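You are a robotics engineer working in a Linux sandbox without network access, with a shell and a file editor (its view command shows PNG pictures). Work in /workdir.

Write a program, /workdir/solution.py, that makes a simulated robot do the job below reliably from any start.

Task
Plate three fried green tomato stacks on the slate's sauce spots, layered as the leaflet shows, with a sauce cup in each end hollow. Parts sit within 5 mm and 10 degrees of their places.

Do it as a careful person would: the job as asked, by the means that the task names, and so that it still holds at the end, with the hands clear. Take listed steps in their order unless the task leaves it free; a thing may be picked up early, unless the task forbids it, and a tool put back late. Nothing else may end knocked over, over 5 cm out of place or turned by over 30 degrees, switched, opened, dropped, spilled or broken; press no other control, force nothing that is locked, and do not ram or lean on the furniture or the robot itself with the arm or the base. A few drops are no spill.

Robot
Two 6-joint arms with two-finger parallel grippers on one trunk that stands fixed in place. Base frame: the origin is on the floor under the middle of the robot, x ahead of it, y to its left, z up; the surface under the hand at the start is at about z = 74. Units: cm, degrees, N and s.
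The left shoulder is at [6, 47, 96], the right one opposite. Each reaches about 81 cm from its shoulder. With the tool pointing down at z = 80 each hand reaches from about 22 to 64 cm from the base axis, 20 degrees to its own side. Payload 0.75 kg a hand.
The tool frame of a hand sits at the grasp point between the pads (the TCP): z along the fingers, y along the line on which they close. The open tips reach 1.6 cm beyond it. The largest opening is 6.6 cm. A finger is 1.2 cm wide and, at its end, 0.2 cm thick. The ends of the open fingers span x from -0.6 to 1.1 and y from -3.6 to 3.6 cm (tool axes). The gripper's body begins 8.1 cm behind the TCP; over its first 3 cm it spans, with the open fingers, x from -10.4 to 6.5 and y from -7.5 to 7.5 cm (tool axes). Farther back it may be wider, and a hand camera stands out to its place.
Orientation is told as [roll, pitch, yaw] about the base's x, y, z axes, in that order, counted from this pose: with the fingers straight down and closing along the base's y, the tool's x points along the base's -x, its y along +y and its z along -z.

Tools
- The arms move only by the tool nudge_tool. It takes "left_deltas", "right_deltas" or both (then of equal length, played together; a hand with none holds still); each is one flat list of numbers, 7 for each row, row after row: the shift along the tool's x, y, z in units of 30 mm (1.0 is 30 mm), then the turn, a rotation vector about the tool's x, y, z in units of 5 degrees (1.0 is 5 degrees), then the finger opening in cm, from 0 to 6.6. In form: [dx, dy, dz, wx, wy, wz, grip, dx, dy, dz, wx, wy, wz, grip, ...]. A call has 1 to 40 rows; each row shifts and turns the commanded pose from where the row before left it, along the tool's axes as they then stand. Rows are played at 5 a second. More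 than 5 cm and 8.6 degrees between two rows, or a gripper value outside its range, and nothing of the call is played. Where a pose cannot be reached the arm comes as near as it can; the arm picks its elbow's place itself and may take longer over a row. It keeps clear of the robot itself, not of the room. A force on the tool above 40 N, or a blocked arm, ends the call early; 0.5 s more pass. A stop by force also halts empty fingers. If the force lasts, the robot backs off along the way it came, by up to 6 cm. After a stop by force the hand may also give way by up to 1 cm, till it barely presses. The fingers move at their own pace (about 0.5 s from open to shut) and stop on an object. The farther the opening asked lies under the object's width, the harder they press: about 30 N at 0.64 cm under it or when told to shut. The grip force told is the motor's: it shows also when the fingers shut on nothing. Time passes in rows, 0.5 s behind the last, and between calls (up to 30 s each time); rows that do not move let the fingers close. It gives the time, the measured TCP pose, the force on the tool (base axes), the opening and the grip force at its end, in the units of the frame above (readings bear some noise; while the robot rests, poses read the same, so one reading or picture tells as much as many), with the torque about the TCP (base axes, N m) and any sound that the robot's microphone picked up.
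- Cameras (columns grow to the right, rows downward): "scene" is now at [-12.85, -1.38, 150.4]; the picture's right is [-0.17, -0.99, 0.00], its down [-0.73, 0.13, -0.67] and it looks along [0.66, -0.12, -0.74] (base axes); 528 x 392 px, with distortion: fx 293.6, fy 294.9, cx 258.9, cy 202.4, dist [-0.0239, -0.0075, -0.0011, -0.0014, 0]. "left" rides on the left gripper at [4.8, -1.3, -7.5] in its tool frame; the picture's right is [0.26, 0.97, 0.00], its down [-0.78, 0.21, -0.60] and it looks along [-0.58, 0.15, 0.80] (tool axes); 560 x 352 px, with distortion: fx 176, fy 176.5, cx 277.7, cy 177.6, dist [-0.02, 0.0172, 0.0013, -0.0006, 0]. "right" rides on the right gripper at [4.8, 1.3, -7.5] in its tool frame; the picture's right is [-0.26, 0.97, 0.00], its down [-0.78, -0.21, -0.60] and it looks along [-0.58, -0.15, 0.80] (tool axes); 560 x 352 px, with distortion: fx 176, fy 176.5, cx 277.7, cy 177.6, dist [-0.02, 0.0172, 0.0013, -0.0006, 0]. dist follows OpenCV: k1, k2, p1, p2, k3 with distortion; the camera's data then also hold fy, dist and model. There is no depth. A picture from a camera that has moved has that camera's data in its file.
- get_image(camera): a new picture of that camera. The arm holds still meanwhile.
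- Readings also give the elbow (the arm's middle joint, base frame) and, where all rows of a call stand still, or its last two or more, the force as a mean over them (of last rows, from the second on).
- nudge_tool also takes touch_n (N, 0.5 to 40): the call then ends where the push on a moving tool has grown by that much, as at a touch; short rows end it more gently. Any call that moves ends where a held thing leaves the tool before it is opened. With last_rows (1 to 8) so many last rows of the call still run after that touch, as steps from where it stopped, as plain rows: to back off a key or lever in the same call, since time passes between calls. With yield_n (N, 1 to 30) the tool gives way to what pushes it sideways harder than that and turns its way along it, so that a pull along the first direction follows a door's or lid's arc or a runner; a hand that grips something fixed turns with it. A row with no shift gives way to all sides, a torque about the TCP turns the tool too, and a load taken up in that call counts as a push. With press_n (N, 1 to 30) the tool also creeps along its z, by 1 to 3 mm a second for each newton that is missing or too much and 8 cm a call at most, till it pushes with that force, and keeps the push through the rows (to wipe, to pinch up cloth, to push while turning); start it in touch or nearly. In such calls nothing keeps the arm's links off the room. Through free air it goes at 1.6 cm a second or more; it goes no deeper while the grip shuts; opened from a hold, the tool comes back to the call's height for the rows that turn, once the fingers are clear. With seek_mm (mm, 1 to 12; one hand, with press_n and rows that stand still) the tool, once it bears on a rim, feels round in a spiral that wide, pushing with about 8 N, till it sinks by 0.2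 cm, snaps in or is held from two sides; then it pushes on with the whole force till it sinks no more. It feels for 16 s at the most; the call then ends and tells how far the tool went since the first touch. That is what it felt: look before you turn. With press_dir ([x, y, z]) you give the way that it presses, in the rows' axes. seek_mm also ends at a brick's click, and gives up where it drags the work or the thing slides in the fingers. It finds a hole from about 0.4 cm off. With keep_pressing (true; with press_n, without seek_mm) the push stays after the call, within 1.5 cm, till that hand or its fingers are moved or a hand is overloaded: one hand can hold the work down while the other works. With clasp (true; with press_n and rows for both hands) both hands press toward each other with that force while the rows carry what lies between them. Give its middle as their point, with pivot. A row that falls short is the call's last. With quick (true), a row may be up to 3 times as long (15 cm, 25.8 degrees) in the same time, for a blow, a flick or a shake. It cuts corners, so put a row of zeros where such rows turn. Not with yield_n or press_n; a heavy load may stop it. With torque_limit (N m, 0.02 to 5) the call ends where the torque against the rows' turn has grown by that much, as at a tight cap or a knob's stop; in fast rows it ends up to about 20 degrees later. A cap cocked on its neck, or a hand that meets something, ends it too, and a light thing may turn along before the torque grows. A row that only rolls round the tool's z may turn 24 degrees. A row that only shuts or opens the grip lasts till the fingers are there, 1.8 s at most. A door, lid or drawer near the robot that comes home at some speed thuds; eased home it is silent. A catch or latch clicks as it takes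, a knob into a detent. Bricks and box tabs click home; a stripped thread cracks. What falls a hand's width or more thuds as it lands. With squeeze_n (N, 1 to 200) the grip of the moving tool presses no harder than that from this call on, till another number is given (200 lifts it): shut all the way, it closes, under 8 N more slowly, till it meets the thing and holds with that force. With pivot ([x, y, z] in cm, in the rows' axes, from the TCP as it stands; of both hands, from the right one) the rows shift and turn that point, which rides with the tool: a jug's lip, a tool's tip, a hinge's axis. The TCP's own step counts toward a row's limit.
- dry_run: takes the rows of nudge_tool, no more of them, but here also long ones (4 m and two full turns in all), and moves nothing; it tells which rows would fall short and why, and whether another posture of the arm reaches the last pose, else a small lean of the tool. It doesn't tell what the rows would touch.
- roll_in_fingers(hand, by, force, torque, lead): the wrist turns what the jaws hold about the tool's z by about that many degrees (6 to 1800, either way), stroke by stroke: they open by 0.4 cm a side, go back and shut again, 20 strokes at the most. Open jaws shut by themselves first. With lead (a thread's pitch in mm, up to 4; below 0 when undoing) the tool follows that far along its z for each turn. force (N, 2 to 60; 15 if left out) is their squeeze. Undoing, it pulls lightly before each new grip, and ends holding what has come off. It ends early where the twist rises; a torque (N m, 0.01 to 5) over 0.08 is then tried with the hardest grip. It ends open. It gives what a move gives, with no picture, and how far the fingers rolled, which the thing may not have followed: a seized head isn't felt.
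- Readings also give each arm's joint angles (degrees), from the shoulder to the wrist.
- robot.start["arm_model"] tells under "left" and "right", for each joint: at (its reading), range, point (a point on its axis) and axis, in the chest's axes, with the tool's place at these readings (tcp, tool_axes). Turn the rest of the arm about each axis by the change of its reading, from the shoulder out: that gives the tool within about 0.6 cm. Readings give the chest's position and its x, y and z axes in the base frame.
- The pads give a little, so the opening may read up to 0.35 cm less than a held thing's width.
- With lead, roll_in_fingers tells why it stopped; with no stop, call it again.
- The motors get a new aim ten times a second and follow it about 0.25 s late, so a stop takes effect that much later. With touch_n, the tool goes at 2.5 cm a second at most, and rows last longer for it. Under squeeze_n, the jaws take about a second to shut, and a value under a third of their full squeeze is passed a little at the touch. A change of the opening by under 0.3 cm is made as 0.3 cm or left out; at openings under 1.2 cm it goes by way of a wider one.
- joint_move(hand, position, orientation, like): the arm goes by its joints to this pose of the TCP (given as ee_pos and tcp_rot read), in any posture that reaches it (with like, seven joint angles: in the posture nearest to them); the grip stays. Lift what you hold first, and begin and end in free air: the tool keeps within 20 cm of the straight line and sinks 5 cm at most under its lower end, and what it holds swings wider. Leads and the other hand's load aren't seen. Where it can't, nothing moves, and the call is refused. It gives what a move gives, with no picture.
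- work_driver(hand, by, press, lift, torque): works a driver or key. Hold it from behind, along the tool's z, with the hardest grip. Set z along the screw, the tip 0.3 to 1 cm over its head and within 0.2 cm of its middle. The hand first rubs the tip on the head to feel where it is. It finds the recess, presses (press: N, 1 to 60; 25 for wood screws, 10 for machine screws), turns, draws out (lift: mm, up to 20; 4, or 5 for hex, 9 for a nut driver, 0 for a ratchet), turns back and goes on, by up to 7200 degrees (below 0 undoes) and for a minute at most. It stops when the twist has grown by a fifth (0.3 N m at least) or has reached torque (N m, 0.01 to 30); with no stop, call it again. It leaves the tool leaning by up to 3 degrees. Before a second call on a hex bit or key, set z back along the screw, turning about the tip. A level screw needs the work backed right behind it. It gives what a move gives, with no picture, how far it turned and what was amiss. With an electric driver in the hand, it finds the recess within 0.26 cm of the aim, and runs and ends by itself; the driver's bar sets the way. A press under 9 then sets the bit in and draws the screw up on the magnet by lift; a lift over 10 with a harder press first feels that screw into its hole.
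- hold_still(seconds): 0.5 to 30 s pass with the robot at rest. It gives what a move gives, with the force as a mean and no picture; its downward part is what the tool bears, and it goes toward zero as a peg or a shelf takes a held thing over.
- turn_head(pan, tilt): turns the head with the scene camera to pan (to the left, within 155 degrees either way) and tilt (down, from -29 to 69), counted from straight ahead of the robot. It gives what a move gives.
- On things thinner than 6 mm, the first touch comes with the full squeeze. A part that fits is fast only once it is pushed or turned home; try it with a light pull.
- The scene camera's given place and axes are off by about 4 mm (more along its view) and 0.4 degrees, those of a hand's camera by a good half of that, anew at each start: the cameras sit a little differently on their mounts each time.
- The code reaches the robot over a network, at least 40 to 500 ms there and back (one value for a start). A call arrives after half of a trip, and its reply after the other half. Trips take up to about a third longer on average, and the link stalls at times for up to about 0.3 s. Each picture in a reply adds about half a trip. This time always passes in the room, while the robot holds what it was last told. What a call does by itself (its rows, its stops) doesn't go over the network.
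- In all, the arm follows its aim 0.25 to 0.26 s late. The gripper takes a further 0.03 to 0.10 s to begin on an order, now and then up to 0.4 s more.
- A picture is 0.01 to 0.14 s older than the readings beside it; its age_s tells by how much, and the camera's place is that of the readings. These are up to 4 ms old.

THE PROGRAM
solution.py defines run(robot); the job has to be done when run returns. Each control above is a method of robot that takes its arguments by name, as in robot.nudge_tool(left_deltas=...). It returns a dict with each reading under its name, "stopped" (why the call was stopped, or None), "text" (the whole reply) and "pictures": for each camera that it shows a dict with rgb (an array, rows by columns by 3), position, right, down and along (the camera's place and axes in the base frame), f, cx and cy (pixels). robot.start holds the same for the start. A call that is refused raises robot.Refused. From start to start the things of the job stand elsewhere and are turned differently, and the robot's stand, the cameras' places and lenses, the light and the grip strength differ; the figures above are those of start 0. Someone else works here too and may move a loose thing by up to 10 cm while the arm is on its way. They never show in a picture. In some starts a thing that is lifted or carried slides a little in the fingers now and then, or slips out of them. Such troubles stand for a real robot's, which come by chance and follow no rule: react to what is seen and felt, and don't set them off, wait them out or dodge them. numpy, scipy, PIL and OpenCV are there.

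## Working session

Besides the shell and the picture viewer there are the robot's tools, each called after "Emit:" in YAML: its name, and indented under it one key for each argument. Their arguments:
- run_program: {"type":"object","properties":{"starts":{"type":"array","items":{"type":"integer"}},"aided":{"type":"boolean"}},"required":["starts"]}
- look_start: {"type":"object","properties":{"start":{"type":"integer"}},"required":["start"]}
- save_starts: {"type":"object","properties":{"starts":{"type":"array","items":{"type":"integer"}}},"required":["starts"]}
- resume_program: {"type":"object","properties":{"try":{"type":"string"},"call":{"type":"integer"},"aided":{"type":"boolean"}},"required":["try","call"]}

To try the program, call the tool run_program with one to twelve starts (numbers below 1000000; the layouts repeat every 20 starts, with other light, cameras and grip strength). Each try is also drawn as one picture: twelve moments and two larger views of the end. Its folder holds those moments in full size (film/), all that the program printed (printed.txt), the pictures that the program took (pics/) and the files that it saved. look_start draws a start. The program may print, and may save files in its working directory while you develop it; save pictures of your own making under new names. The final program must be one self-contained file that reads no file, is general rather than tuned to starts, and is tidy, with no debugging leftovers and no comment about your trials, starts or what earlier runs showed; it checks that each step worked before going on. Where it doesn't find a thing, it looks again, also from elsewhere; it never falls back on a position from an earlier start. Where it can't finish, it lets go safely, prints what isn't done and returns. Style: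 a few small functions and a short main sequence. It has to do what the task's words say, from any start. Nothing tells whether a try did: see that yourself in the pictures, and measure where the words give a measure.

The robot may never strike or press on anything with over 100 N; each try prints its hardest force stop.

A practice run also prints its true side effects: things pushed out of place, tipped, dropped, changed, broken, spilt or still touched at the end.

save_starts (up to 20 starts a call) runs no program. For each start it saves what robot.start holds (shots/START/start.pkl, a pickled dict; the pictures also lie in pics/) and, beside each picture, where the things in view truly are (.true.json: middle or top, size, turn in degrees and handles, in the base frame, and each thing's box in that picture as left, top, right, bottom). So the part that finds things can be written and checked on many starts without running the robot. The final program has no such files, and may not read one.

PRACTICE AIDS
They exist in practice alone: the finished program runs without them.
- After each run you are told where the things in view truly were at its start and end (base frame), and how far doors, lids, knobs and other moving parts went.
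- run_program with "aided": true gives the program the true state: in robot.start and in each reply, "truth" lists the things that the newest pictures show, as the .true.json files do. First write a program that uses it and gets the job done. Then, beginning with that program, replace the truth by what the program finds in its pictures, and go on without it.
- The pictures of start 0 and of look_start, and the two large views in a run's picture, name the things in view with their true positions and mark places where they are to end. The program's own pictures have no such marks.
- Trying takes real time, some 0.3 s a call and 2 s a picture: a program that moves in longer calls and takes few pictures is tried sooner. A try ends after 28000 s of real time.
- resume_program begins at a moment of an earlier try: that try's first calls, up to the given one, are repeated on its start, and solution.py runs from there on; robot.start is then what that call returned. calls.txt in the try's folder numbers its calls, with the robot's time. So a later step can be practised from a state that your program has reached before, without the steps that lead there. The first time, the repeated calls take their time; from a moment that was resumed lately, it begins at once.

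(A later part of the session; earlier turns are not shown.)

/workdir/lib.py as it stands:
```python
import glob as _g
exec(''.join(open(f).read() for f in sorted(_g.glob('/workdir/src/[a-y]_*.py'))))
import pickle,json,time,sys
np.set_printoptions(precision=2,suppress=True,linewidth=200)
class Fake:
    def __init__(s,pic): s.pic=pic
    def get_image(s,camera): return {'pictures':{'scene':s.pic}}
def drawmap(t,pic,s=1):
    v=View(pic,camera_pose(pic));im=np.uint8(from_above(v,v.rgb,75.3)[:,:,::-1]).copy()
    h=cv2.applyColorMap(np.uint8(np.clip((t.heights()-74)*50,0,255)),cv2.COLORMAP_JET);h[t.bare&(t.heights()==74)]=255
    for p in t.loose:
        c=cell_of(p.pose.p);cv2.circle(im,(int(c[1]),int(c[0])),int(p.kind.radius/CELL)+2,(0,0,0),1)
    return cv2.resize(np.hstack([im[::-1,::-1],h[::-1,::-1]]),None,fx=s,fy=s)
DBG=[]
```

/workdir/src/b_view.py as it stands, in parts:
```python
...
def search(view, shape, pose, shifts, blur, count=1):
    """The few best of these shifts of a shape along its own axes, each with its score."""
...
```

```bash
cd /workdir; cat src/e_plan.py src/z_dev.py
```

```text
# ---------------------------------------------------------------- choosing grips and ways

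LEANS = (0, 8, 14, 20, 25, 30)
YAWS = range(-85, 86, 5)
Move = namedtuple("Move", "cost arm part hold grip seat place")


def nominal_hold(kind, lean):
    """A gripped part's pose in the frame of the hand. The fingers lean along the part's x."""
    R = (about(1, -lean) @ FINGERS_DOWN).T
    up, point = R[:, 2], np.array([0.4, 0, 1.6 - 0.8 * kind.tips])
    return Pose(point - (kind.tips + (point - FINGER_CORNERS[1]) @ up) * up, R)


def open_for(kind):
    return min(2 * kind.radius + 1.4, WIDEST)


def hand_points(opening):
    """Points on the fingers and on the gripper's body, and the gap that each should keep."""
    finger = np.array([(x, out, 1.6 - back) for back in (0, 0.8, 2, 3.5, 5)
                       for x in (0.9 + 0.19 * back, -0.37 * back) for out in (0, 0.2 + 0.43 * back)])
    body = [(x, y, -8.1) for x in (-10.4, -5, 1, 6.5) for y in (-7.5, -3, 3, 7.5)] + [(6.3, y, -6) for y in (-2.8, 0, 2.8)]
    points = np.vstack([*both_fingers(finger, opening), body])
    return points, np.where(points[:, 2] > -5, 0.35, 0.7)


class Site:
    """A spot where a part is taken or set down, with the obstacles round it."""

    def __init__(self, table, part):
        self.part, self.heights, self.failed = part, table.heights([part]), table.failed_grips
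        near = norm((GRID - part.pose.p)[..., :2]) < 18
        levels = part.pose.p[2] + part.kind.tips + 0.1 + np.arange(0, 15, 0.5)
        self.obstacles = cKDTree(np.vstack([GRID[near & (self.heights > z)] + z * UP for z in levels] + [ORIGIN]))

    def best_pose(self, arm, hold):
        """The cost of the best yaw for a hand with this hold, and the part's pose with that yaw."""
        points, gaps = hand_points(open_for(self.part.kind))
        options = [(np.inf, None)]
        for pose in (self.part.pose @ upright(ORIGIN, yaw) for yaw in YAWS):
            hand = pose @ hold.inverse()
            cost, placed = arm.strain(hand), hand.apply(points)
            if cost < np.inf:
                crowding = np.exp(-self.obstacles.query(placed, distance_upper_bound=4)[0] / gaps)
                cost += 15 * crowding.max() + 2 * crowding.sum()
                cost += 15 * max((self.heights[cell_of(placed)] - placed[:, 2]).max(), 0)
                cost += 3 * sum(norm(pose.p - grip.p) < 2 and pose.R[:, 1] @ grip.R[:, 1] > 0.95 for grip in self.failed)
                options.append((cost, pose))
        return min(options, key=itemgetter(0))


def best_move(arm, sources, target, place):
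    """The best way for one arm to take a part from one of the sources to the target."""
    moves = [Move(np.inf, arm, None, None, None, None, place)]
    for lean in LEANS:
        hold = nominal_hold(target.part.kind, lean)
        cost, seat = target.best_pose(arm, hold)
        for source in sources if cost < np.inf else ():
            more, grip = source.best_pose(arm, hold)
            moves.append(Move(cost + more + (lean / 20) ** 2, arm, source.part, hold, grip, seat, place))
    return min(moves, key=itemgetter(0))


def free_spots(table, kind, arms):
    """A few spots of bare table with room for a part, best within reach of these arms first."""
    room = CELL * ndimage.distance_transform_edt(table.bare & (table.heights() == TABLE)) - kind.radius
    span = np.max([norm((GRID - arm.shoulder)[..., :2]) for arm in arms], 0)
    cost = np.maximum(span - 52, 0) / 5 + 8 * np.exp(-room / 0.8) + 8 * np.exp((kind.radius - table.inset) / 1.5)
    cost += np.maximum(40 - span, 0) + np.maximum(BODY_FRONT + 2.5 - GRID[..., 0], 0) ** 2 + 99 * (room < 0.8)
    for _ in range(3):
        cell = np.unravel_index(cost.argmin(), cost.shape)
        if cost[cell] < 99:
            yield Site(table, Part(kind, upright(GRID[cell] + TABLE * UP)))
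        cost[norm(GRID - GRID[cell]) < 4] += 99


def plan(table, arms, parts, place):
    """The next move of one of these parts toward a place: straight there, or to where an arm takes it anew."""
    kind, sources = parts[0].kind, [Site(table, part) for part in parts]
    target = Site(table, Part(kind, upright(table.seat(place))))
    best = min((best_move(arm, sources, target, place) for arm in arms), key=itemgetter(0))
    handed_over = any(norm(part.pose.p - spot) < 2 for part in parts for spot in table.relays)
    if best.cost > (1000 if handed_over else 8):
        for spot, (giver, taker) in product(free_spots(table, kind, arms), (arms, arms[::-1])):
            onward = best_move(taker, [spot], target, place)
            if onward.cost < best.cost:
                first = best_move(giver, sources, spot, None)
                best = min(best, first._replace(cost=first.cost + onward.cost + 3), key=itemgetter(0))
    if best.part is None:
        raise Setback(f"the {kind.name} or its place is out of reach")
    return best


def route(arm, table, end, margin):
    """Poses that lead the hand to the end, low but clear of everything; a load stays over the table and off the piles."""
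    heights = ndimage.maximum_filter(table.heights(), 7)
    points = hand_points(arm.opening)[0]
    if arm.load:
        points = np.vstack([points, arm.load.pose.apply(part_corners(arm.load.kind)[:24:2])])
    line, options = [arm.pose, *between(arm.pose, end, 2.0 if arm.load else 3.5)], []
    way = np.linspace(0, 1, len(line))
    length = way * norm((end.p - arm.pose.p)[:2])
    piles = [table.seat(place) for place, pile in enumerate(table.piles) if pile and norm((end.p - table.seat(place))[:2]) > 4]
    for bow in (0, -4, -8, -12, 4, 8):
        poses = [pose.shifted([bow * np.sin(np.pi * t), 0, 0]) for pose, t in zip(line, way)]
        hands = np.array([pose.apply(points) for pose in poses])
        lack = (heights[cell_of(hands)] + margin - hands[..., 2]).max(1)
        rise = np.maximum((lack - 0.7 * abs(length - length[:, None])).max(1), 0)
        poses = [pose.shifted(up * UP) for pose, up in zip(poses, rise)]
        path = np.array([pose.p for pose in poses])
        risk = (table.inset[cell_of(path)] < 4).sum() + sum((norm((path - pile)[:, :2]) < 6).sum() for pile in piles)
        strain = max(min(arm.strain(pose), 50) for pose in poses)
        options.append((abs(bow) / 8 + rise.mean() + strain + risk * bool(arm.load), poses))
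    poses = min(options, key=lambda option: option[0])[1]
    return poses[1:] + between(poses[-1], end, 1.5)




# ================= development logging =================
import pickle as _pk, traceback as _tb, time as _time, os as _os
np.set_printoptions(precision=2, suppress=True, linewidth=220)
_L = open('dev.txt', 'w'); _REC = []; _S = dict(n=0, t=0, truth=None, view=None, pic=0)
def _log(*a): print(f"[{_S['n']} {_S['t']:.0f}]", *a, file=_L, flush=True)
_FAKE = 0; _RNG = np.random.default_rng()
class _Robot:
    def __init__(s, r): s._r = r; s.start = r.start; s.Refused = r.Refused
    def fake(s, f, kw):
        key = [k for k in kw if 'deltas' in k][0]; rows = np.reshape(kw[key], (-1, 7)).copy(); w = _S.get(key, 0)
        if not (len(rows) > 10 and rows[0, 6] == 0 and w > 1 and _RNG.random() < _FAKE):
            r = f(**kw); _S[key] = r[key[:-6] + 'width']; return r
        k = _RNG.integers(2, len(rows) - 2); rows = rows[:k + 2]; rows[k:, 6] = min(w + 0.9, 6.6)
        f(**{key: rows.ravel().tolist()}); r = f(**{key: [0.0] * 21}); _S['n'] += 1; _S[key] = 0
        _log('TEXT FAKE DROP at', r[key[:-6] + 'ee_pos'], 'w', r[key[:-6] + 'width'])
        return dict(r, stopped='fake')
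    def __getattr__(s, k):
        f = getattr(s._r, k)
        def g(**kw):
            _S['n'] += 1
            r = s.fake(f, kw) if k == 'nudge_tool' else f(**kw); _S['t'] = r.get('time_s', _S['t'])
            if r.get('truth'): _S['truth'] = r['truth']
            if k == 'get_image':
                _S['pic'] += 1
                for p in r['pictures'].values(): p['_n'] = _S['n']
                _REC.append(dict(what='pic', n=_S['n'], k=_S['pic']))
            if r.get('stopped') or 'short' in r['text'] or 'sound' in r['text'] or 'thud' in r['text']: _log('TEXT', k, r.get('stopped'), {k: v for k, v in r.items() if 'sound' in k or 'reach' in k or 'heard' in k})
            return r
        return g
def _meta(v): return dict(pic={k: x for k, x in v.picture.items() if k != 'rgb'}, cam=tuple(v.camera), clear=np.packbits(v.clear > .5), shape=v.clear.shape, wood=v.wood)
_fit = fit
def fit(view, shape, guess, pivot, spread, reaches, start=(0, 0, 0, 0, 0, 0)):
    pose, sup = _fit(view, shape, guess, pivot, spread, reaches, start)
    _S['sup'] = sup
    X, T, w = shape(pose.inverse().apply(view.camera.p)); X = pose.apply(X)
    d = dict(what='draw', n=view.picture.get('_n'), uv=view.project(X[w > 0]).astype(np.float32), sup=sup)
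    if _S.get('fits') is None: _REC.append(d)
    else: _S['fits'].append((pose, sup, d))
    return pose, sup
def _tilt(R): return np.degrees(R[:2, 2])
def _true(kind, p):
    T = [t for t in _S['truth'] or [] if kind.name.split()[0] in t['name']]
    if not T: return ''
    t = min(T, key=lambda t: norm(t['centre'][:2] - p[:2])); return f"true {t['centre'][:2]} z{t['foot_top_z'][0]} tilt{t['tilt']}"
_sp = sight_part
def sight_part(view, kind, guess, spread, *a, **k):
    rec = dict(what='part', view=_meta(view), kind=kind.name, pose=tuple(guess), spread=spread, a=a, k={x: np.float32(y) for x, y in k.items()}, truth=_S['truth']); _REC.append(rec); _S['fits'] = []
    try: r = _sp(view, kind, guess, spread, *a, **k)
    except Setback: _log('   part FAIL', kind.name, guess.p, 'sup', np.array([f[1] for f in _S['fits']]), _true(kind, guess.p)); _REC.extend(f[2] for f in _S['fits'][-1:]); raise
    finally: fits, _S['fits'] = _S['fits'], None
    rec['out'] = tuple(r); _, _S['sup'], d = [f for f in fits if f[0] is r][0]; _REC.append(d)
    _log('   part', kind.name[:6], r.p, 'd_mm', np.round((r.p - guess.p) * 10, 1), 'tilt', np.round(_tilt(r.R), 1), 'sup', round(_S['sup'], 2), _true(kind, r.p))
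    return r
_ss = sight_slate
def sight_slate(arm, table, view, *a, **k):
    rec = dict(what='slate', view=_meta(view), slate=tuple(table.slate), tops=table.tops(), hand=tuple(arm.pose), a=a, k=k, q=arm.angles); _REC.append(rec)
    o = arm.pose
    try: r = _ss(arm, table, view, *a, **k)
    finally: rec['out'] = tuple(arm.pose); _log('   slate d_mm', np.round(mismatch(arm.pose, o, ORIGIN) * [10, 10, 10, 57, 57, 57], 1), 'errors', np.round(arm.errors, 1), 'sup', round(_S['sup'], 2))
    return r
_sl = sight_load
def sight_load(arm, view):
    r = _S['hold'] = _sl(arm, view); d = arm.load.pose.inverse() @ r; _log('   load', 'SLID' * int(norm(d.p) > .35 or tilt_of(d) > 6), np.round(d.p * 10, 1), 'axis', np.round(np.degrees(d.R[:2, 2]), 1), 'w', arm.opening); return r
_trim = Arm.trim
def _t(self, goal, point, *a):
    n = _S['n']; e0 = (self.pose.apply(point) - goal.apply(point)) * 10; _trim(self, goal, point, *a)
    if _S['n'] > n: _log('   trim', np.round(e0, 1), '->', np.round((self.pose.apply(point) - goal.apply(point)) * 10, 1), 'calls', _S['n'] - n)
Arm.trim = _t
_drive = Arm.drive
def _d(self, targets):
    q0, c0, f0 = self.angles, self.command.copy(), self.friction.copy(); _drive(self, targets)
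    _REC.append(dict(what='drive', arm=self.name, n=_S['n'], q0=q0, c0=c0, f0=f0, targets=np.array(targets), q=self.angles, c=self.command.copy(), load=bool(self.load)))
Arm.drive = _d
_sg = Arm.set_grip
def _g(self, opening, **k):
    p = self.pose.p; _sg(self, opening, **k); _log('   grip', round(opening, 1), '->', self.opening, 'moved', np.round((self.pose.p - p) * 10, 1))
Arm.set_grip = _g
_lg = let_go
def let_go(arm):
    _S['before'] = arm.pose @ _S['hold']; _S['w'] = arm.opening; _S['R'] = arm.pose.R; return _lg(arm)
_co = carry_out
def _ang(R): return round(np.degrees(np.arctan2(R[1, 0], R[0, 0])))
def carry_out(move, table):
    _log('MOVE', move.part.kind.name, move.arm.name, move.part.pose.p, '->', move.place, move.seat.p, 'lean', round(np.degrees(np.arcsin(norm(move.hold.R[:2, 2])))), 'yaws', _ang(move.grip.R), _ang(move.seat.R), 'cost', round(move.cost, 1))
    return _co(move, table)
_ck = check
def check(arm, table, kind, pose, place):
    r = _ck(arm, table, kind, pose, place); e = table.slate.inverse().apply(r.p)[:2] - PLACES[place, :2]; tr = ''
    T = [t for t in _S['truth'] or [] if kind.name.split()[0] in t['name']]; sl = [t for t in _S['truth'] or [] if 'slate' in t['name']]
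    if T and sl:
        t = min(T, key=lambda t: norm(np.r_[t['centre'][:2], t['foot_top_z'][0]] - r.p)); tr = ((np.array(t['centre']) - sl[0]['centre']) @ about(2, sl[0]['yaw']) - PLACES[place])[:2] * 10
    seat = table.seat(place); y = _S['R'][:, 1] * [1, 1, 0]; B = np.array([np.cross(y, UP), y, UP]) * 10; f = lambda v: np.round(B @ v, 1)
    _log('CHECK', kind.name[:6], place, arm.name[0], 'lean', round(np.degrees(np.arcsin(norm(_S['R'][:2, 2])))), 'w', _S['w'], 'held', f(_S['before'].p - seat), 'end', f(r.p - seat), 'err', round(norm(e) * 10, 1), 'true', round(norm(tr), 1) if len(tr) else ''); return r
_hunt = hunt
def hunt(arms, table, kind, point):
    r = _hunt(arms, table, kind, point); _log('HUNT', kind.name, point, '->', *[(p.pose.p, round(tilt_of(p.pose))) for p in r]); return r
_look = Table.look
def _lk(self):
    _look(self); _log('LOOK', len(self.loose), 'of', len(self.missing()), 'slate', self.slate.p)
    _REC.append(dict(what='look', n=_S['n'], loose=[(p.kind.name, p.pose.p) for p in self.loose], slate=tuple(self.slate), piles=[[k.name for k in p] for p in self.piles], truth=_S['truth']))
Table.look = _lk
_si = Setback.__init__
def _sinit(self, *a): _si(self, *a); _log('SETBACK', *a)
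Setback.__init__ = _sinit
_run = run
def run(robot):
    try: _run(_Robot(robot))
    except Exception: _log(_tb.format_exc()); print(_tb.format_exc()[-600:])
    finally: _pk.dump(_REC, open('rec.pkl', 'wb'))
```

```bash
cd /workdir; cat src/f_work.py
```

```text
# ---------------------------------------------------------------- sighting with the hand cameras

def sight_slate(arm, table, view, tops, span=1.5, yaws=(0,)):
    """Correct the hand's pose by where its camera sees the slate, with piles of these heights."""
    whole, pivot = slate_shape(tops), table.slate.inverse().apply(arm.pose.p)

    def shape(eye):
        points, tangents, weights = whole(eye)
        return points, tangents, weights * (norm(points - eye) < 32)

    starts = [(score, [*shift, *yaw * UP]) for yaw in np.radians(yaws) for score, shift in
              search(view, shape, turned(table.slate, pivot, yaw * UP), lattice((span, span, 0), 0.25), 2.0)]
    seen, support = fit(view, shape, table.slate, pivot, (1, 1, 0.6, 2, 2, 4), (10, 8, 6, 4, 3, 2, 2), max(starts)[1])
    if support < 0.75:
        raise Setback("the slate is not where it was")
    arm.correct(table.slate @ seen.inverse() @ arm.pose)
    view.camera = arm.pose @ arm.mount


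def colour_match(view, kind, pose, shifts):
    """For each shift of a part, how well its top shows the right colour; half of it may be under a sheen."""
    face = kind.radius * np.vstack([0.35 * circle(8), 0.65 * circle(8)]) + 0.95 * kind.height * UP
    pixels = view.within(pose).project(face + shifts[:, None])
    return np.sort(colour_shares(sample(view.rgb, pixels), view.wood)[kind.colour])[:, 8:].mean(1)


def sight_part(view, kind, guess, spread, squash=1.0, ground=None):
    """A part's pose as a hand camera sees it, within three distances and two tilts of a guess.

    With a map of the ground, poses that would sink into it count less.
    """
    shape, top, step = part_shape(kind, squash), kind.height * UP, 0.15 if spread[0] < 4 else 0.3
    across, least_match = lattice((*spread[:2], 0), step), 0.25 * (spread[0] > 1)
    across = across[colour_match(view, kind, guess, across) >= least_match]
    rays = top + across - view.within(guess).camera.p
    shifts = (across + lattice(spread[2:3], step)[:, None] * rays / abs(rays[:, 2:])).reshape(-1, 3)
    if ground is not None:
        shifts = shifts[guess.apply(shifts)[:, 2] > ground[cell_of(guess.apply(shifts))] - 0.6]
    starts, options = [], [(-1, guess, 0)]
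    for tilt in np.radians(lattice((*spread[3:], 0), 15)) if len(shifts) else ():
        tilted = turned(guess, top, tilt)
        found = search(view, shape, tilted, shifts @ turn(tilt), 10 * step, 4)
        starts += [(score - 0.1 * norm(tilt), [*turn(tilt) @ shift, *tilt]) for score, shift in found]
    for start in [start for _, start in sorted(starts)[::-1][:12]] + [np.zeros(6)] * (ground is None):
        pose, support = fit(view, shape, guess, top, (*spread, 0.01), (4, 3, 2, 2, 2), start)
        change, foot = guess.inverse().apply(pose.p), pose.apply(kind.foot * circle(12))
        sunk = 0 if ground is None else max((ground[cell_of(foot)] - foot[:, 2]).max() - 0.3, 0)
        if colour_match(view, kind, pose, ORIGIN[None])[0] >= least_match:
            options.append((support - 0.08 * norm(change / spread[:3]) - 0.003 * tilt_of(pose) - 0.3 * sunk, pose, support))
    _, pose, support = max(options, key=itemgetter(0))
    if support < 0.55:
        raise Setback(f"the {kind.name} is not where it was expected")
    return pose


def sight_lying(view, kind, guess, span, depth):
    """The pose of a part that lies free; one that looks nearly level is level."""
    slack = 1.5 if tilt_of(guess) < 1 else 20
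    return levelled(kind, sight_part(view, kind, guess, (span, span, depth, slack, slack)))


def levelled(kind, pose):
    if 2 * kind.radius * np.radians(tilt_of(pose)) > 0.6:
        return pose
    return Pose(pose.apply(kind.height * UP) - kind.height * UP, swing(pose.R[:, 2], UP) @ pose.R)


def sight_load(arm, view):
    """Check that the part is still held and mask it. Returns how it now sits in the fingers.

    The outline tells little of the distance from the camera, so that is drawn toward what it was at the grip.
    """
    kind, gripped = arm.load.kind, arm.pose @ arm.load.pose
    if arm.opening < 1.4 * kind.radius:
        raise Setback(f"the {kind.name} is not in the fingers")
    squash = 1 if kind in CUPS else min((arm.opening + 0.08) / (2 * kind.radius), 1)
    seen = sight_part(view, kind, gripped, (0.9, 0.1, 0.6, 1, 3), squash)
    view.cover(seen.apply(part_corners(kind)))
    ray = unit(seen.apply(kind.height * UP) - view.camera.p)
    away = mismatch(seen, gripped, kind.height * UP)[:3] @ ray
    return arm.pose.inverse() @ seen.shifted(-np.clip(0.5 * away, -0.15, 0.15) * ray)


def overlook(arms, table, point):
    """Bring the hand that does it best over a point, to look at it from above."""
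    site = Site(table, Part(FRIED, upright(point + 8 * UP)))
    holds = [nominal_hold(FRIED, lean) for lean in LEANS[1:]]
    _, pose, arm, hold = min(((*site.best_pose(arm, hold), arm, hold) for arm in arms for hold in holds), key=itemgetter(0))
    if pose is None:
        raise Setback("no hand gets there for a look")
    arm.follow(route(arm, table, pose @ hold.inverse(), 4))
    return arm


def calibrate(arm, table):
    """Find how the hand lies off its readings and how its camera sees colours, over the slate's nearer end."""
    overlook([arm], table, min((table.seat(place) for place in (1, 3)), key=lambda p: norm(p - arm.shoulder)))
    view = arm.look()
    sight_slate(arm, table, view, table.tops(), 3, range(-9, 10, 3))
    wood = table.bare & (from_above(view, view.clear, TABLE) > 0.9) & (norm((GRID - view.camera.p)[..., :2]) < 28)
    arm.wood = SHADE * wood_colour(from_above(view, view.rgb, TABLE)[wood])
    park(arm, table)


def hunt(arms, table, kind, point):
    """Search with a hand camera round a point for a part that may lie on anything, at any tilt.

    Returns a list with the part, which then stands in the map too, or an empty one.
    """
    ground = ndimage.minimum_filter(table.heights(table.loose), 5) + 99 * (table.relief > TABLE + 2)
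    near = ground[(norm((GRID - point)[..., :2]) < 8) & (ground < TABLE + 9)]
    low, high, tilt = near.min() - 0.5, near.max() + 1.8, 1 if kind is CHERRY else 45
    guess = upright(np.r_[point[:2], (low + high) / 2])
    arm = overlook(arms, table, guess.p + 3 * UP)
    try:
        pose = levelled(kind, sight_part(arm.look(), kind, guess, (8, 8, (high - low) / 2, tilt, tilt), ground=ground))
    except Setback:
        table.empty_spots.append(Part(kind, guess))
        return []
    finally:
        park(arm, table)
    table.loose = [part for part in table.loose if part.kind is not kind or norm((part.pose.p - pose.p)[:2]) > 2.5]
    table.loose.append(Part(kind, pose))
    return table.loose[-1:]


# ---------------------------------------------------------------- taking and placing

LET_GO = 0.1  # Height over its seat at which a part is released.


def park(arm, table):
    """Take the empty hand to its own side, out of the head camera's view."""
    rest = upright(arm.shoulder * [5, 1.2, 1]) @ nominal_hold(FRIED, 0).inverse()
    if norm(arm.pose.p - rest.p) > 4 or arm.command is None:
        if arm.command is not None:
            arm.follow(route(arm, table, rest, 3))
        arm.jump(rest)


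def pick(arm, table, kind, pose, hold):
    """Close in on a part by sight, grip it gently and lift it."""
    def hand_over(height):
        return pose @ upright(height * UP) @ hold.inverse()

    clear = kind.height - kind.tips
    arm.grip = open_for(kind)
    arm.follow(route(arm, table, hand_over(clear + 4), 3))
    pose = sight_lying(arm.look(), kind, pose, 2.5, 0.6)
    for _ in range(3):
        arm.go(hand_over(clear + 0.8))
        pose = sight_lying(arm.look(), kind, pose, 0.9, 0.3)
        if norm(hand_over(clear + 0.8).p - arm.pose.p) < 0.9:
            break
    arm.trim(hand_over(clear + 0.5), hold.p, 0.15, 0.3, 0.6)
    arm.go(hand_over(0.1), 0.7)
    arm.trim(hand_over(0), hold.p, 0.2, 0.15, 0.2, 2)
    held = arm.pose.inverse() @ pose
    if norm(held.p - hold.p) > 0.6 * clear:
        raise Setback(f"the fingers do not get round the {kind.name}")
    arm.load = Part(kind, Pose(held.p * [1, 0, 1], hold.R))
    arm.set_grip(0, squeeze_n=kind.squeeze)
    arm.go(arm.pose.shifted((clear + 1.5) * UP))
    sight_load(arm, arm.look())


def let_go(arm):
    kind, arm.load = arm.load.kind, None
    arm.set_grip(open_for(kind))
    arm.go(arm.pose.shifted((kind.height - kind.tips + 1.5) * UP))


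def set_down(arm, table, seat):
    """Lay the held part on a free spot of the table."""
    kind, hold = arm.load
    arm.follow(route(arm, table, seat.shifted(2 * UP) @ hold.inverse(), 1.8))
    goal = seat.shifted(LET_GO * UP) @ hold.inverse()
    arm.go(goal, 0.7)
    arm.trim(goal, hold.p, 0.8, 0.3, 0.1, 2)
    let_go(arm)
    table.relays.append(seat.p)
    table.last_seen[kind] = [part.pose.p for part in table.loose if part.kind is kind] + [seat.p]


def put(arm, table, seat):
    """Carry the held part over its seat on the slate, lower it by sight and let go."""
    arm.follow(route(arm, table, seat.shifted(2.2 * UP) @ arm.load.pose.inverse(), 1.8))
    for slack in np.linspace(0.13, 0.3, 8):
        view = arm.look()
        hold = sight_load(arm, view)
        sight_slate(arm, table, view, table.tops())
        goal, miss = seat.shifted(LET_GO * UP) @ hold.inverse(), arm.pose.apply(hold.p) - seat.p
        if norm(miss[:2]) < slack and miss[2] < LET_GO + slack:
            return let_go(arm)
        if norm(miss[:2]) > 0.6 or miss[2] > 1.3:
            arm.go(goal.shifted(0.6 * UP))
        else:
            arm.trim(goal.shifted(0.35 * UP), hold.p, 0.7 * slack, 0.25, 0.5)
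            arm.trim(goal, hold.p, 0.8 * slack, 0.15, 0.12, 3)
    raise Setback(f"the {arm.load.kind.name} does not get to its place")


def check(arm, table, kind, seat, place):
    """The pose of the part just placed."""
    view = arm.look()
    sight_slate(arm, table, view, table.tops() + kind.height * np.eye(len(PLACES))[place])
    return sight_lying(view, kind, seat, 0.9, 0.15)


def carry_out(move, table):
    """Move a part; on the slate, take it up again till it sits well."""
    arm, kind, pose = move.arm, move.part.kind, move.grip
    table.loose = [part for part in table.loose if part is not move.part]
    for tolerance in (0.27, 0.33, 0.4):
        pick(arm, table, kind, pose, move.hold)
        if move.place is None:
            return set_down(arm, table, move.seat)
        put(arm, table, move.seat)
        pose = check(arm, table, kind, move.seat, move.place)
        if norm((pose.p - move.seat.p)[:2]) < tolerance and tilt_of(pose) < 1:
            return table.piles[move.place].append(kind)
    raise Setback(f"the {kind.name} does not stay in its place")


def set_aside(arm, table):
    """Free a hand that still holds a part after a setback."""
    kind, hold = arm.load
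    _, seat = min([spot.best_pose(arm, hold) for spot in free_spots(table, kind, [arm])] + [(np.inf, None)], key=itemgetter(0))
    if seat is None:
        raise Setback(f"there is no room to lay the {kind.name} down")
    set_down(arm, table, seat)
    table.lost = (kind, seat.p)


def withdraw(arm, table):
    """From wherever a step left the hand: up, rid of what it holds, and out of the way."""
    above = arm.pose.shifted([max(29 - arm.pose.p[0], 0), 0, 2.5])
    if arm.command is None and table.slate:
        arm.jump(above)
    elif above.p[2] < 92:
        arm.go(above)
    if arm.load:
        table.lost = (arm.load.kind, arm.pose.apply(arm.load.pose.p))
        if arm.opening > 0.5:
            set_aside(arm, table)
    arm.load, arm.grip = None, WIDEST
    park(arm, table)


def next_place(table):
    """The place to fill next: within the leaflet's current step, the one farthest from the supply."""
    todo = [item for item in next(filter(None, table.steps_left())) if not table.lost or item[1] is table.lost[0]]
    side = 1 if todo[0][1] in (FRIED, *CUPS) else -1
    return min(todo, key=lambda item: side * table.seat(item[0])[1])


def find(arms, table, kind, place):
    """The parts of a kind to choose from: one that went astray first, then those on the map."""
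    lost, table.lost = table.lost, None
    parts = lost and hunt(arms, table, *lost) or [part for part in table.loose if part.kind is kind]
    for spot in [table.seat(place), *table.last_seen.get(kind, [])[::400], *table.slate.apply(PLACES[1:4])]:
        parts = parts or hunt(arms, table, kind, spot)
    if not parts:
        raise Setback(f"no {kind.name} is to be found")
    return [part for part in parts if part.pose.p[2] > TABLE + 1] or parts


def advance(table, arms):
    """Look at the table and take the job one move further."""
    table.look()
    for arm in arms:
        if arm.wood is None:
            calibrate(arm, table)
    place, kind = next_place(table)
    move = plan(table, arms, find(arms, table, kind, place), place)
    try:
        carry_out(move, table)
    except Setback:
        table.lost = (kind, move.arm.pose.apply(move.hold.p))
        table.failed_grips.append(move.grip)
        raise


def run(robot):
    table, arms = Table(robot), [Arm(robot, "left"), Arm(robot, "right")]
    robot.turn_head(pan=0, tilt=50)
    fruitless = 0
    while fruitless < 15:
        missing = table.missing()
        try:
            for arm in arms:
                withdraw(arm, table)
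            if not missing or fruitless >= 12:
                break
            advance(table, arms)
        except (Setback, robot.Refused) as setback:
            print("Setback:", setback)
        fruitless = fruitless + 1 if table.missing() == missing else 0
    print("Not done:" if table.missing() else "Done.", *(f"{kind.name} at place {place};" for place, kind in table.missing()))
```

```bash
cd /workdir; cat rep.py ov.py rec.py ed.py; ls runs | tail -15; ls runs/020_start45; python3 rep.py 020 | head -120
```

```text
import sys,glob,re
for d in sorted(glob.glob(f'runs/{sys.argv[1]}*'),key=lambda d:int(d.split('start')[1])):
    L=open(d+'/dev.txt').read().split('\n');C=[l for l in L if 'CHECK' in l]
    err=[float(l.split(' err ')[1].split()[0]) for l in C];tr=[float(l.split('true')[1]) for l in C if l.split('true')[1].strip()]
    print(d,'checks',len(C),'max err',max(err+[0]),'max true',max(tr+[0]),'moves',sum('MOVE' in l for l in L),'max cost',max(float(l.split('cost')[1]) for l in L if 'MOVE' in l))
    ev=[l for l in L if re.search('SETBACK|HUNT|SLID|FAIL|Traceback|TEXT (?!.*left the)',l) or 'LOOK' in l and l.split()[3]!=l.split()[5] or 'CHECK' in l and float(l.split(' err ')[1].split()[0])>2.6]
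    for l in ev[:int(sys.argv[2]) if len(sys.argv)>2 else 9]: print('    ',re.sub(' +',' ',l)[:150])
# overlay sheet: python3 ov.py run "[call numbers]" cols scale [crop]
import pickle,sys,cv2,glob,numpy as np
run=glob.glob(f'runs/{sys.argv[1]}*')[0];ns=eval(sys.argv[2]);cols=int(sys.argv[3]);s=float(sys.argv[4]);crop=eval(sys.argv[5]) if len(sys.argv)>5 else (0,352,0,560)
R=pickle.load(open(run+'/rec.pkl','rb')) if glob.glob(run+'/rec.pkl') else [];ims=[]
for n in ns:
    k=[r['k'] for r in R if r['what']=='pic' and r['n']==n]
    if not k:continue
    f=[x for x in sorted(glob.glob(f'{run}/pics/*.png'),key=lambda x:int(x.split('/')[-1].split('_')[0])) if '/000_' not in x][k[0]-1:]
    im=cv2.resize(cv2.imread(f[0]),None,fx=s,fy=s,interpolation=cv2.INTER_CUBIC)
    for k,r in enumerate([r for r in R if r['what']=='draw' and r['n']==n]):
        for u in r['uv']:
            if abs(u).max()<2000:cv2.circle(im,tuple(np.int32(((u+.5)*s-.5)*16)),12,[(0,255,0),(255,255,0),(255,0,255)][k%3],-1,cv2.LINE_AA,4)
    im=im[int(crop[0]*s):int(crop[1]*s),int(crop[2]*s):int(crop[3]*s)].copy();cv2.putText(im,str(n),(5,20),0,.7,(0,255,255),2);ims.append(im)
while len(ims)%cols:ims.append(ims[0]*0)
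cv2.imwrite('v/z.png',np.vstack([np.hstack(ims[k:k+cols]) for k in range(0,len(ims),cols)]))
from lib import *
import glob
KINDS={k.name:k for k in (FRIED,MOZZARELLA,HAM,TOMATO,PIMENTO,PICKLE,CHERRY,PINK_CUP,WHITE_CUP)}
class Run:
    def __init__(s,d):
        s.d=d;s.R=pickle.load(open(d+'/rec.pkl','rb'))
        F=[x for x in sorted(glob.glob(f'{d}/pics/*.png'),key=lambda x:int(x.split('/')[-1].split('_')[0])) if '/000_' not in x]
        s.files={r['n']:F[r['k']-1] for r in s.R if r['what']=='pic' and r['k']<=len(F)}
        for a,b in []:
            if a['what']=='part' and 'out' in b: a['out']=b['out']
        s.log=open(d+'/dev.txt').read().split('\n')
    def view(s,m):
        pic=dict(m['pic']);pic['rgb']=cv2.imread(s.files[pic['_n']])[:,:,::-1]
        v=View(pic,Pose(*m['cam']));v.clear=np.float32(np.unpackbits(m['clear'])[:np.prod(m['shape'])].reshape(m['shape']));v.wood=m.get('wood');return v
    def arm(s,n): return s.files[n].split('_')[-1][:-4]
def runs(p): return [Run(d) for d in sorted(glob.glob(f'/workdir/runs/{p}*')) if glob.glob(d+'/rec.pkl')]
def sub(p,pairs):
    p='/workdir/src/'+p;s=open(p).read()
    for a,b in pairs:
        if isinstance(a,tuple):
            i=s.index(a[0]);j=s.index(a[1],i) if a[1] else len(s);s=s[:i]+b+s[j:]
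        else:
            assert a in s,(p,a);s=s.replace(a,b)
    open(p,'w').write(s)
016_start17
016_start18
016_start19
016_start22
016_start4
020_start41
020_start45
020_start48
020_start49
020_start53
020_start57
020_start59
020_start87
020_start89
020_start90
calls.txt
dev.txt
film
film.png
pics
printed.txt
rec.pkl
solution.py
runs/020_start41 checks 17 max err 1.8 max true 0 moves 25 max cost 21.5
     [377 633] SETBACK the right arm was stopped: stopped in row 25 (right hand): the held thing left the tool; the commanded pose is now the measured one
     [385 652] HUNT cherry tomato half [40.1 2.29 84.82] -> (array([43. , 4.27, 79.91]), 0)
     [387 658] SETBACK the cherry tomato half is not where it was expected
     [387 658] part FAIL cherry tomato half [43. 4.27 79.91] sup [0.51 0.51 0.29 0.53 0.39] 
     [395 677] HUNT cherry tomato half [43.06 4.13 85.78] -> (array([36.87, -1.56, 75.22]), 0)
     [463 792] SETBACK the right arm was stopped: stopped in row 7 (right hand): the held thing left the tool; the commanded pose is now the measured one
     [477 823] HUNT white sauce cup [ 58. -46.8 74. ] -> (array([ 57.19, -51.98, 75.4 ]), 50)
     [479 827] SETBACK the white sauce cup is not where it was expected
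     [479 827] part FAIL white sauce cup [ 57.19 -51.98 75.4 ] sup [0.38 0.35 0.38 0.28 0.3 0.32 0.32 0.33 0.38 0.32 0.34 0.25 0.14] 
runs/020_start45 checks 17 max err 2.0 max true 0 moves 25 max cost 4.7
     [53 122] SETBACK the fried tomato is not where it was expected
     [53 122] part FAIL fried tomato [48.36 39.55 74.37] sup [0.22 0.21 0.19 0.29 0.16] 
     [61 144] HUNT fried tomato [48.23 39.62 79.68] -> (array([55.18, 39.55, 74.01]), 0)
     [520 1088] SETBACK the left arm was stopped: stopped in row 7 (left hand): the held thing left the tool; the commanded pose is now the measured one
     [530 1110] SETBACK the pink sauce cup is not where it was expected
     [530 1110] part FAIL pink sauce cup [46.4 53.6 74.65] sup [0.31 0.35 0.33 0.33 0.21 0.24 0.34 0.61 0.3 0.31 0.29 0.3 ] 
     [532 1116] HUNT pink sauce cup [46.4 53.6 74. ] ->
runs/020_start48 checks 17 max err 2.4 max true 0 moves 28 max cost 10.2
     [70 124] load SLID [ 0.8 -0. -3.6] axis [0.4 0.1] w 5.25
     [184 320] SETBACK the red tomato is not where it was expected
     [184 320] part FAIL red tomato [32.97 0.3 74. ] sup [0.02] 
     [192 343] HUNT red tomato [33.13 0.19 78.73] -> (array([36.97, -5.84, 77.94]), 54)
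     [194 348] SETBACK the red tomato is not where it was expected
     [194 348] part FAIL red tomato [36.97 -5.84 77.94] sup [0.09] 
     [202 368] HUNT red tomato [40.93 -5.84 80.64] -> (array([44.38, -5.62, 80.2 ]), 41)
     [204 374] SETBACK the red tomato is not where it was expected
     [204 374] part FAIL red tomato [44.38 -5.62 80.2 ] sup [0.45 0.52 0.4 0.47 0.53 0.42 0.44 0.35 0.46 0.37 0.45 0.49 0.25] 
runs/020_start49 checks 14 max err 2.6 max true 0 moves 19 max cost 4.7
     [345 629] SETBACK the pickle is not where it was expected
     [345 629] part FAIL pickle [29.93 0.13 73.9 ] sup [0.09 0.08 0.09 0.08 0.1 ] 
     [353 651] HUNT pickle [29.99 0.18 75.55] -> (array([23.49, 5.1 , 73.74]), 0)
     [353 651] SETBACK the pickle or its place is out of reach
     [416 769] SETBACK the pickle or its place is out of reach
     [417 769] SETBACK the pickle or its place is out of reach
     [418 769] SETBACK the pickle or its place is out of reach
     [419 769] SETBACK the pickle or its place is out of reach
     [420 769] SETBACK the pickle or its place is out of reach
runs/020_start53 checks 18 max err 4.4 max true 0 moves 22 max cost 21.5
     [250 437] SETBACK the red tomato is not where it was expected
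     [250 437] part FAIL red tomato [ 35.44 -18.58 74.37] sup [0.1] 
     [258 455] HUNT red tomato [ 35.17 -18.6 79.19] -> (array([ 43.98, -23.07, 73.97]), 0)
     [411 717] CHECK cherry 2 r lean 30 w 2.52 held [-0.3 0.3 1.8] end [ 4.3 -0.8 -0.4] err 4.4 true 
runs/020_start57 checks 17 max err 2.6 max true 0 moves 21 max cost 7.4
runs/020_start59 checks 17 max err 1.5 max true 0 moves 22 max cost 4.9
     [436 739] SETBACK the pink sauce cup is not where it was expected
     [436 739] part FAIL pink sauce cup [31.11 -0.11 77. ] sup [0.45 0.28 0.38 0.28 0.22] 
     [450 772] HUNT pink sauce cup [ 57.6 -51.2 74. ] -> (array([ 57.58, -51.17, 74.06]), 0)
runs/020_start87 checks 17 max err 1.7 max true 0 moves 22 max cost 6.3
     [457 903] load SLID [ 0.7 1. -4.6] axis [ 2. -0.] w 5.34
runs/020_start89 checks 17 max err 1.6 max true 0 moves 21 max cost 5.5
runs/020_start90 checks 13 max err 1.3 max true 0 moves 28 max cost 80.3
     [365 660] SETBACK the right arm was stopped: stopped in row 23 (right hand): the held thing left the tool; the commanded pose is now the measured one
     [369 667] LOOK 3 of 4 slate [48.95 6.01 74. ]
     [373 680] HUNT cherry tomato half [53.38 -0.49 84.39] -> (array([57.04, -4.25, 73.27]), 0)
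     [381 696] SETBACK the fingers do not get round the cherry tomato half
     [389 717] HUNT cherry tomato half [57.15 -3.84 75.3 ] -> (array([56.73, -4.24, 73.77]), 0)
     [396 732] SETBACK the fingers do not get round the cherry tomato half
     [400 740] LOOK 3 of 4 slate [48.95 6.01 74. ]
     [404 753] HUNT cherry tomato half [57.41 -3.74 75.16] -> (array([56.67, -4.27, 73.92]), 0)
     [411 768] SETBACK the fingers do not get round the cherry tomato half
```

```bash
cd /workdir; for s in 41 45 48 49 53 57 59 87 89 90; do echo "== $s"; cat runs/020_start$s/printed.txt | head -30; done | cut -c1-200; grep -n "MOVE\|grip\|CHECK\|load" runs/020_start53/dev.txt | tail -75 | cut -c1-170
```

```text
== 41
Setback: the right arm was stopped: stopped in row 25 (right hand): the held thing left the tool; the commanded pose is now the measured one
Setback: the cherry tomato half is not where it was expected
Setback: the right arm was stopped: stopped in row 7 (right hand): the held thing left the tool; the commanded pose is now the measured one
Setback: the white sauce cup is not where it was expected
Setback: the white sauce cup or its place is out of reach
Done.
== 45
Setback: the fried tomato is not where it was expected
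Setback: the left arm was stopped: stopped in row 7 (left hand): the held thing left the tool; the commanded pose is now the measured one
Done.
== 48
Setback: the red tomato is not where it was expected
Setback: the red tomato is not where it was expected
Setback: the red tomato is not where it was expected
Setback: the left arm was stopped: out of reach
Setback: the red tomato is not where it was expected
Setback: the red tomato is not where it was expected
Done.
== 49
Setback: the pickle is not where it was expected
Setback: the pickle or its place is out of reach
Setback: the pickle or its place is out of reach
Setback: the pickle or its place is out of reach
Setback: the pickle or its place is out of reach
Setback: the pickle or its place is out of reach
Setback: the pickle or its place is out of reach
Setback: the pickle or its place is out of reach
Setback: the pickle or its place is out of reach
Setback: the pickle or its place is out of reach
Setback: the pickle or its place is out of reach
Setback: the pickle or its place is out of reach
Setback: the pickle or its place is out of reach
Setback: the pickle or its place is out of reach
Not done: pickle at place 3; pink sauce cup at place 0; white sauce cup at place 4;
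== 53
Setback: the red tomato is not where it was expected
Done.
== 57
Done.
== 59
Setback: the pink sauce cup is not where it was expected
Done.
== 87
Done.
== 89
Done.
== 90
Setback: the right arm was stopped: stopped in row 23 (right hand): the held thing left the tool; the commanded pose is now the measured one
Setback: the fingers do not get round the cherry tomato half
Setback: the fingers do not get round the cherry tomato half
Setback: the fingers do not get round the cherry tomato half
Setback: the fingers do not get round the cherry tomato half
Setback: the fingers do not get round the cherry tomato half
Setback: the fingers do not get round the cherry tomato half
Setback: the fingers do not get round the cherry tomato half
Setback: the fingers do not get round the cherry tomato half
Setback: the cherry tomato half is not where it was expected
Setback: the fingers do not get round the cherry tomato half
Setback: the fingers do not get round the cherry tomato half
Not done: cherry tomato half at place 2; pickle at place 3; pink sauce cup at place 0; white sauce cup at place 4;
248:[297 522]    load  [-0.9 -0.  -0. ] axis [0.1 0.1] w 5.26
250:[298 523]    grip 6.6 -> 6.6 moved [ 0.3  1.  -0.1]
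253:[300 526] CHECK fried  3 l lean 15 w 5.26 held [ 0.6 -0.6  0.4] end [ 0.4 -0.8 -0.1] err 0.9 true 
255:[304 534] MOVE fried tomato left [52.94 38.45 74.37] -> 2 [45.42  9.31 79.1 ] lean 8 yaws -20 -45 cost 1.4
259:[311 547]    grip 0 -> 5.16 moved [0.4 1.1 0.4]
261:[313 550]    load  [-0.4  0.  -0.5] axis [-0.4 -0. ] w 5.21
263:[315 555]    load  [-0.7  0.  -0. ] axis [ 0.4 -0. ] w 5.21
266:[317 557]    load  [-0.7 -0.5 -0.1] axis [ 0.5 -0.1] w 5.21
271:[321 562]    load  [-0.6 -0.2 -0.2] axis [0.3 0.1] w 5.21
273:[322 564]    grip 6.6 -> 6.6 moved [0.4 0.6 0.1]
276:[324 566] CHECK fried  2 l lean 10 w 5.21 held [1.2 0.5 0.9] end [1.  0.5 0.3] err 1.1 true 
278:[328 574] MOVE fried tomato left [53.24 47.32 74.37] -> 1 [45.37 18.81 79.12] lean 0 yaws -25 -50 cost 1.7
282:[335 587]    grip 0 -> 5.28 moved [0.2 0.1 0.2]
284:[337 589]    load  [-0.4 -0.1 -0.1] axis [ 0.4 -0.2] w 5.23
286:[339 594]    load  [-0.5 -0.3  0.1] axis [1. 0.] w 5.23
289:[341 596]    load  [-0.3 -0.2  0.1] axis [ 0.7 -0.1] w 5.23
294:[346 603]    load  [-0.5 -0.1  0.5] axis [ 1.3 -0.2] w 5.23
298:[348 605]    load  [-0.6 -0.3  0.4] axis [ 1.6 -0.1] w 5.23
300:[349 606]    grip 6.6 -> 6.6 moved [-0.2 -0.4  0.1]
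303:[351 609] CHECK fried  1 l lean 2 w 5.23 held [-0.2  0.4  1. ] end [ 0.4  0.4 -0. ] err 0.6 true 
305:[355 616] MOVE pickle right [ 35.59 -24.79  74.37] -> None [31.6  0.  74. ] lean 0 yaws 10 55 cost 3.0
308:[361 629]    grip 0 -> 2.52 moved [0.2 1.2 0. ]
310:[363 631]    load  [-1.7 -0.3 -1.3] axis [ 1.3 -0. ] w 2.57
311:[366 639]    grip 4.5 -> 4.46 moved [0.1 0.2 0.2]
313:[371 649] MOVE pickle left [31.61 -0.3  74.  ] -> 1 [45.37 18.81 80.48] lean 0 yaws -55 -35 cost 0.0
317:[379 666]    grip 0 -> 2.52 moved [ 0.4 -0.5  0.5]
319:[381 668]    load  [-1.5  0.1 -1.1] axis [0.6 0.1] w 2.57
321:[383 672]    load  [-1.7  0.  -1. ] axis [1.6 0.1] w 2.57
324:[385 675]    load  [-1.2  0.  -1.7] axis [0.6 0.1] w 2.57
329:[388 678]    load  [-1.5  0.1 -1.1] axis [0.8 0. ] w 2.57
331:[389 680]    grip 4.5 -> 4.46 moved [0.3 0.4 0.1]
334:[391 682] CHECK pickle 1 l lean 2 w 2.57 held [-0.5  0.1  1.5] end [-0.4 -0.  -0.1] err 0.4 true 
336:[395 689] MOVE cherry tomato half right [ 52.02 -41.59  74.  ] -> 2 [45.42  9.31 80.46] lean 30 yaws -45 55 cost 7.5
340:[402 702]    grip 0 -> 2.52 moved [1.1 0.4 0.8]
342:[404 704]    load  [-0.2  0.3  1.2] axis [-0.8 -0. ] w 2.52
344:[406 711]    load  [ 0.5  0.3 -0.2] axis [-0. -0.] w 2.52
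347:[408 714]    load  [ 0.9  0.4 -0.9] axis [ 0.3 -0. ] w 2.52
349:[409 715]    grip 4.3 -> 4.32 moved [ 0.1 -0.2  0.6]
352:[411 717] CHECK cherry 2 r lean 30 w 2.52 held [-0.3  0.3  1.8] end [ 4.3 -0.8 -0.4] err 4.4 true 
357:[419 730]    grip 0 -> 2.64 moved [0.8 0.7 4. ]
359:[421 732]    load  [ 0.2 -0.2  0.2] axis [-1.1  0.1] w 2.64
361:[423 734]    load  [ 0.3 -0.2  0.1] axis [-1.  0.] w 2.64
364:[425 736]    load  [ 0.4 -0.1 -0.1] axis [-0.9 -0. ] w 2.64
367:[427 738]    load  [ 0.3 -0.2 -0.4] axis [ 0. -0.] w 2.64
372:[434 749]    load  [ 0.1 -0.   0.1] axis [-0.3  0. ] w 2.64
374:[435 750]    grip 4.3 -> 4.34 moved [ 0.6  0.4 -0.1]
377:[437 752] CHECK cherry 2 r lean 29 w 2.64 held [-0.9  0.1 -0.7] end [-0.5 -0.2  0. ] err 0.6 true 
379:[441 761] MOVE pickle right [ 37.84 -42.    74.  ] -> 3 [45.48 -0.19 80.48] lean 14 yaws -70 50 cost 1.3
383:[448 774]    grip 0 -> 2.57 moved [ 0.6 -0.   0.1]
385:[450 776]    load  [ 0.2 -0.2 -0.3] axis [ 1.3 -0.2] w 2.4
387:[452 783]    load  [ 0.  -0.2 -0.2] axis [ 1.3 -0.1] w 2.4
390:[454 785]    load  [ 0.2 -0.2 -0.4] axis [ 0.9 -0.1] w 2.4
395:[459 792]    load  [ 0.1 -0.2 -0.4] axis [ 1.4 -0.1] w 2.4
397:[460 793]    grip 4.5 -> 4.51 moved [ 0.1 -0.5 -0.3]
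400:[462 795] CHECK pickle 3 r lean 16 w 2.4 held [ 0.6 -0.1  0.8] end [ 1.6 -0.3 -1.5] err 1.7 true 
402:[466 804] MOVE white sauce cup left [33.48 48.24 74.37] -> None [32.  0. 74.] lean 0 yaws 40 -60 cost 3.3
405:[472 815]    grip 0 -> 5.3 moved [0.2 0.2 0.1]
407:[474 817]    load  [-0.2  0.   0.1] axis [-0.2  0.1] w 5.3
408:[477 827]    grip 6.6 -> 6.6 moved [ 0.  -0.1  0.3]
410:[482 837] MOVE white sauce cup right [31.85  0.1  74.  ] -> 4 [45.53 -8.49 75.15] lean 0 yaws 55 70 cost 0.0
415:[493 858]    grip 0 -> 5.28 moved [ 0.3 -0.2 -0. ]
417:[495 860]    load  [ 0.2 -0.3 -0. ] axis [-0.5  0.2] w 5.28
419:[497 864]    load  [ 0.2 -0.4  0. ] axis [-0.4  0.3] w 5.28
422:[499 866]    load  [ 0.1 -0.3  0.1] axis [-0.3  0.2] w 5.28
427:[505 874]    load  [ 0.2 -0.3  0.1] axis [0.  0.2] w 5.28
429:[506 876]    grip 6.6 -> 6.6 moved [-0.3 -0.  -0. ]
432:[508 878] CHECK white  4 r lean 1 w 5.28 held [-0.5  0.   1.1] end [-0.9  0.2 -1.2] err 0.9 true 
434:[512 886] MOVE pink sauce cup left [33.09 39.26 74.37] -> 0 [45.32 27.11 75.15] lean 0 yaws -15 -65 cost 0.2
437:[518 897]    grip 0 -> 5.33 moved [0.5 0.3 0.1]
439:[520 899]    load  [-0.7  0.   0. ] axis [-0.1  0.1] w 5.33
441:[522 902]    load  [-0.5  0.   0.4] axis [-0.3  0.2] w 5.33
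444:[524 904]    load  [-0.5 -0.   0.4] axis [-0.4  0.2] w 5.33
448:[526 906]    load  [-0.5  0.   0.4] axis [-0.3  0.2] w 5.33
450:[527 908]    grip 6.6 -> 6.6 moved [0.3 0.2 0.1]
453:[529 910] CHECK pink s 0 l lean 1 w 5.33 held [-0.2 -0.4  0.6] end [-0.9 -0.3 -0.5] err 0.9 true 
```

```bash
cd /workdir; python3 - <<'E'
import glob,re
for d in sorted(glob.glob('runs/020*')+glob.glob('runs/015*')+glob.glob('runs/014*')):
    L=open(d+'/dev.txt').read().split('\n'); cur=None; out={}
    for l in L:
        if 'MOVE' in l:
            m=re.search(r'MOVE (.*?) (left|right)',l); cur=(m.group(1)[:6],m.group(2)[0]); lean=l.split('lean ')[1].split()[0]
        if 'grip 0 ->' in l:
            out.setdefault(cur[0],[]).append(cur[1]+l.split('-> ')[1].split()[0])
    print(d[5:],*[k+':'+','.join(v) for k,v in out.items() if k in('pickle','cherry','red to','ham')])
E
```

```text
014_start0 ham:r4.87 red to:r4.62,r4.73 pickle:r2.58,r2.6 cherry:r2.74,r2.69,r2.72,r2.66
014_start2 ham:r5.05,l4.98 red to:r4.92,l4.79,r4.98 pickle:r2.89,l2.81,r2.66 cherry:r2.77,l2.75
015_start10 ham:r4.91 red to:r4.75,l4.64,r4.68 pickle:r2.67,l2.73,r2.88 cherry:r2.52
015_start11 ham:r4.97 red to:r4.75,r4.84 pickle:r2.68,r2.77 cherry:r2.83
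015_start12 ham:r4.96 red to:r4.76,r4.8 pickle:r2.68,r2.72 cherry:r2.72
015_start13 ham:r4.96,l4.95 red to:r4.78,l4.67,r4.47 pickle:r2.62,l2.82,r2.7 cherry:r2.75,l2.75
015_start14 ham:r5.0 red to:r4.8,l4.9,r4.9 pickle:r2.85,l2.9,r2.75 cherry:r2.83,r2.75
015_start15 ham:r4.99 red to:r4.92,r4.71 pickle:r2.97,r2.78 cherry:r2.78
015_start3 ham:r4.97 red to:r4.69,l4.58,r4.76 pickle:r2.59,l2.73,r2.66 cherry:r2.76
015_start4 ham:r5.01,l4.98 red to:r4.95,l4.88
015_start6 ham:r4.95 red to:r4.77,l4.39,r4.69 pickle:r2.94,l2.9,r2.94 cherry:r2.77
015_start7 ham:l4.94 red to:l4.93,r4.68 pickle:r2.88,l2.65,r2.65 cherry:r2.73,l2.74
020_start41 ham:r4.96 red to:r4.67,l4.74,r4.77 pickle:r2.69,l2.72,r2.69 cherry:r2.62,l2.72
020_start45 ham:r4.95 red to:r5.01,l4.74,r4.76 pickle:r2.53,l2.55,r2.58 cherry:r2.71
020_start48 ham:r5.07 red to:r4.85,l4.81,r4.85 pickle:r2.63,l2.74,r2.74 cherry:r2.81,l2.7
020_start49 ham:r5.04 red to:r4.66,l4.58,r4.68 pickle:r2.68,r2.64,l2.48 cherry:r2.74
020_start53 ham:r5.04 red to:r4.63,l4.68,r4.7 pickle:r2.52,l2.52,r2.57 cherry:r2.52,r2.64
020_start57 ham:r5.03 red to:r4.96,l5.0,r4.83 pickle:r2.89,l2.72,r2.72 cherry:r2.79
020_start59 ham:r5.05 red to:r4.72,l4.81,r4.83 pickle:r2.57,l2.78,r2.62 cherry:r2.78
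020_start87 ham:r4.96,l4.93 red to:l4.79,r4.86 pickle:r2.79,l2.72,r2.72 cherry:r2.75,l2.75
020_start89 ham:r4.96 red to:r4.69,l4.73,r4.66 pickle:r2.58,l2.72,r2.55 cherry:r2.72
020_start90 ham:r5.02 red to:r4.72,l4.88,r5.02 pickle:r2.71,l2.94 cherry:r2.84
```

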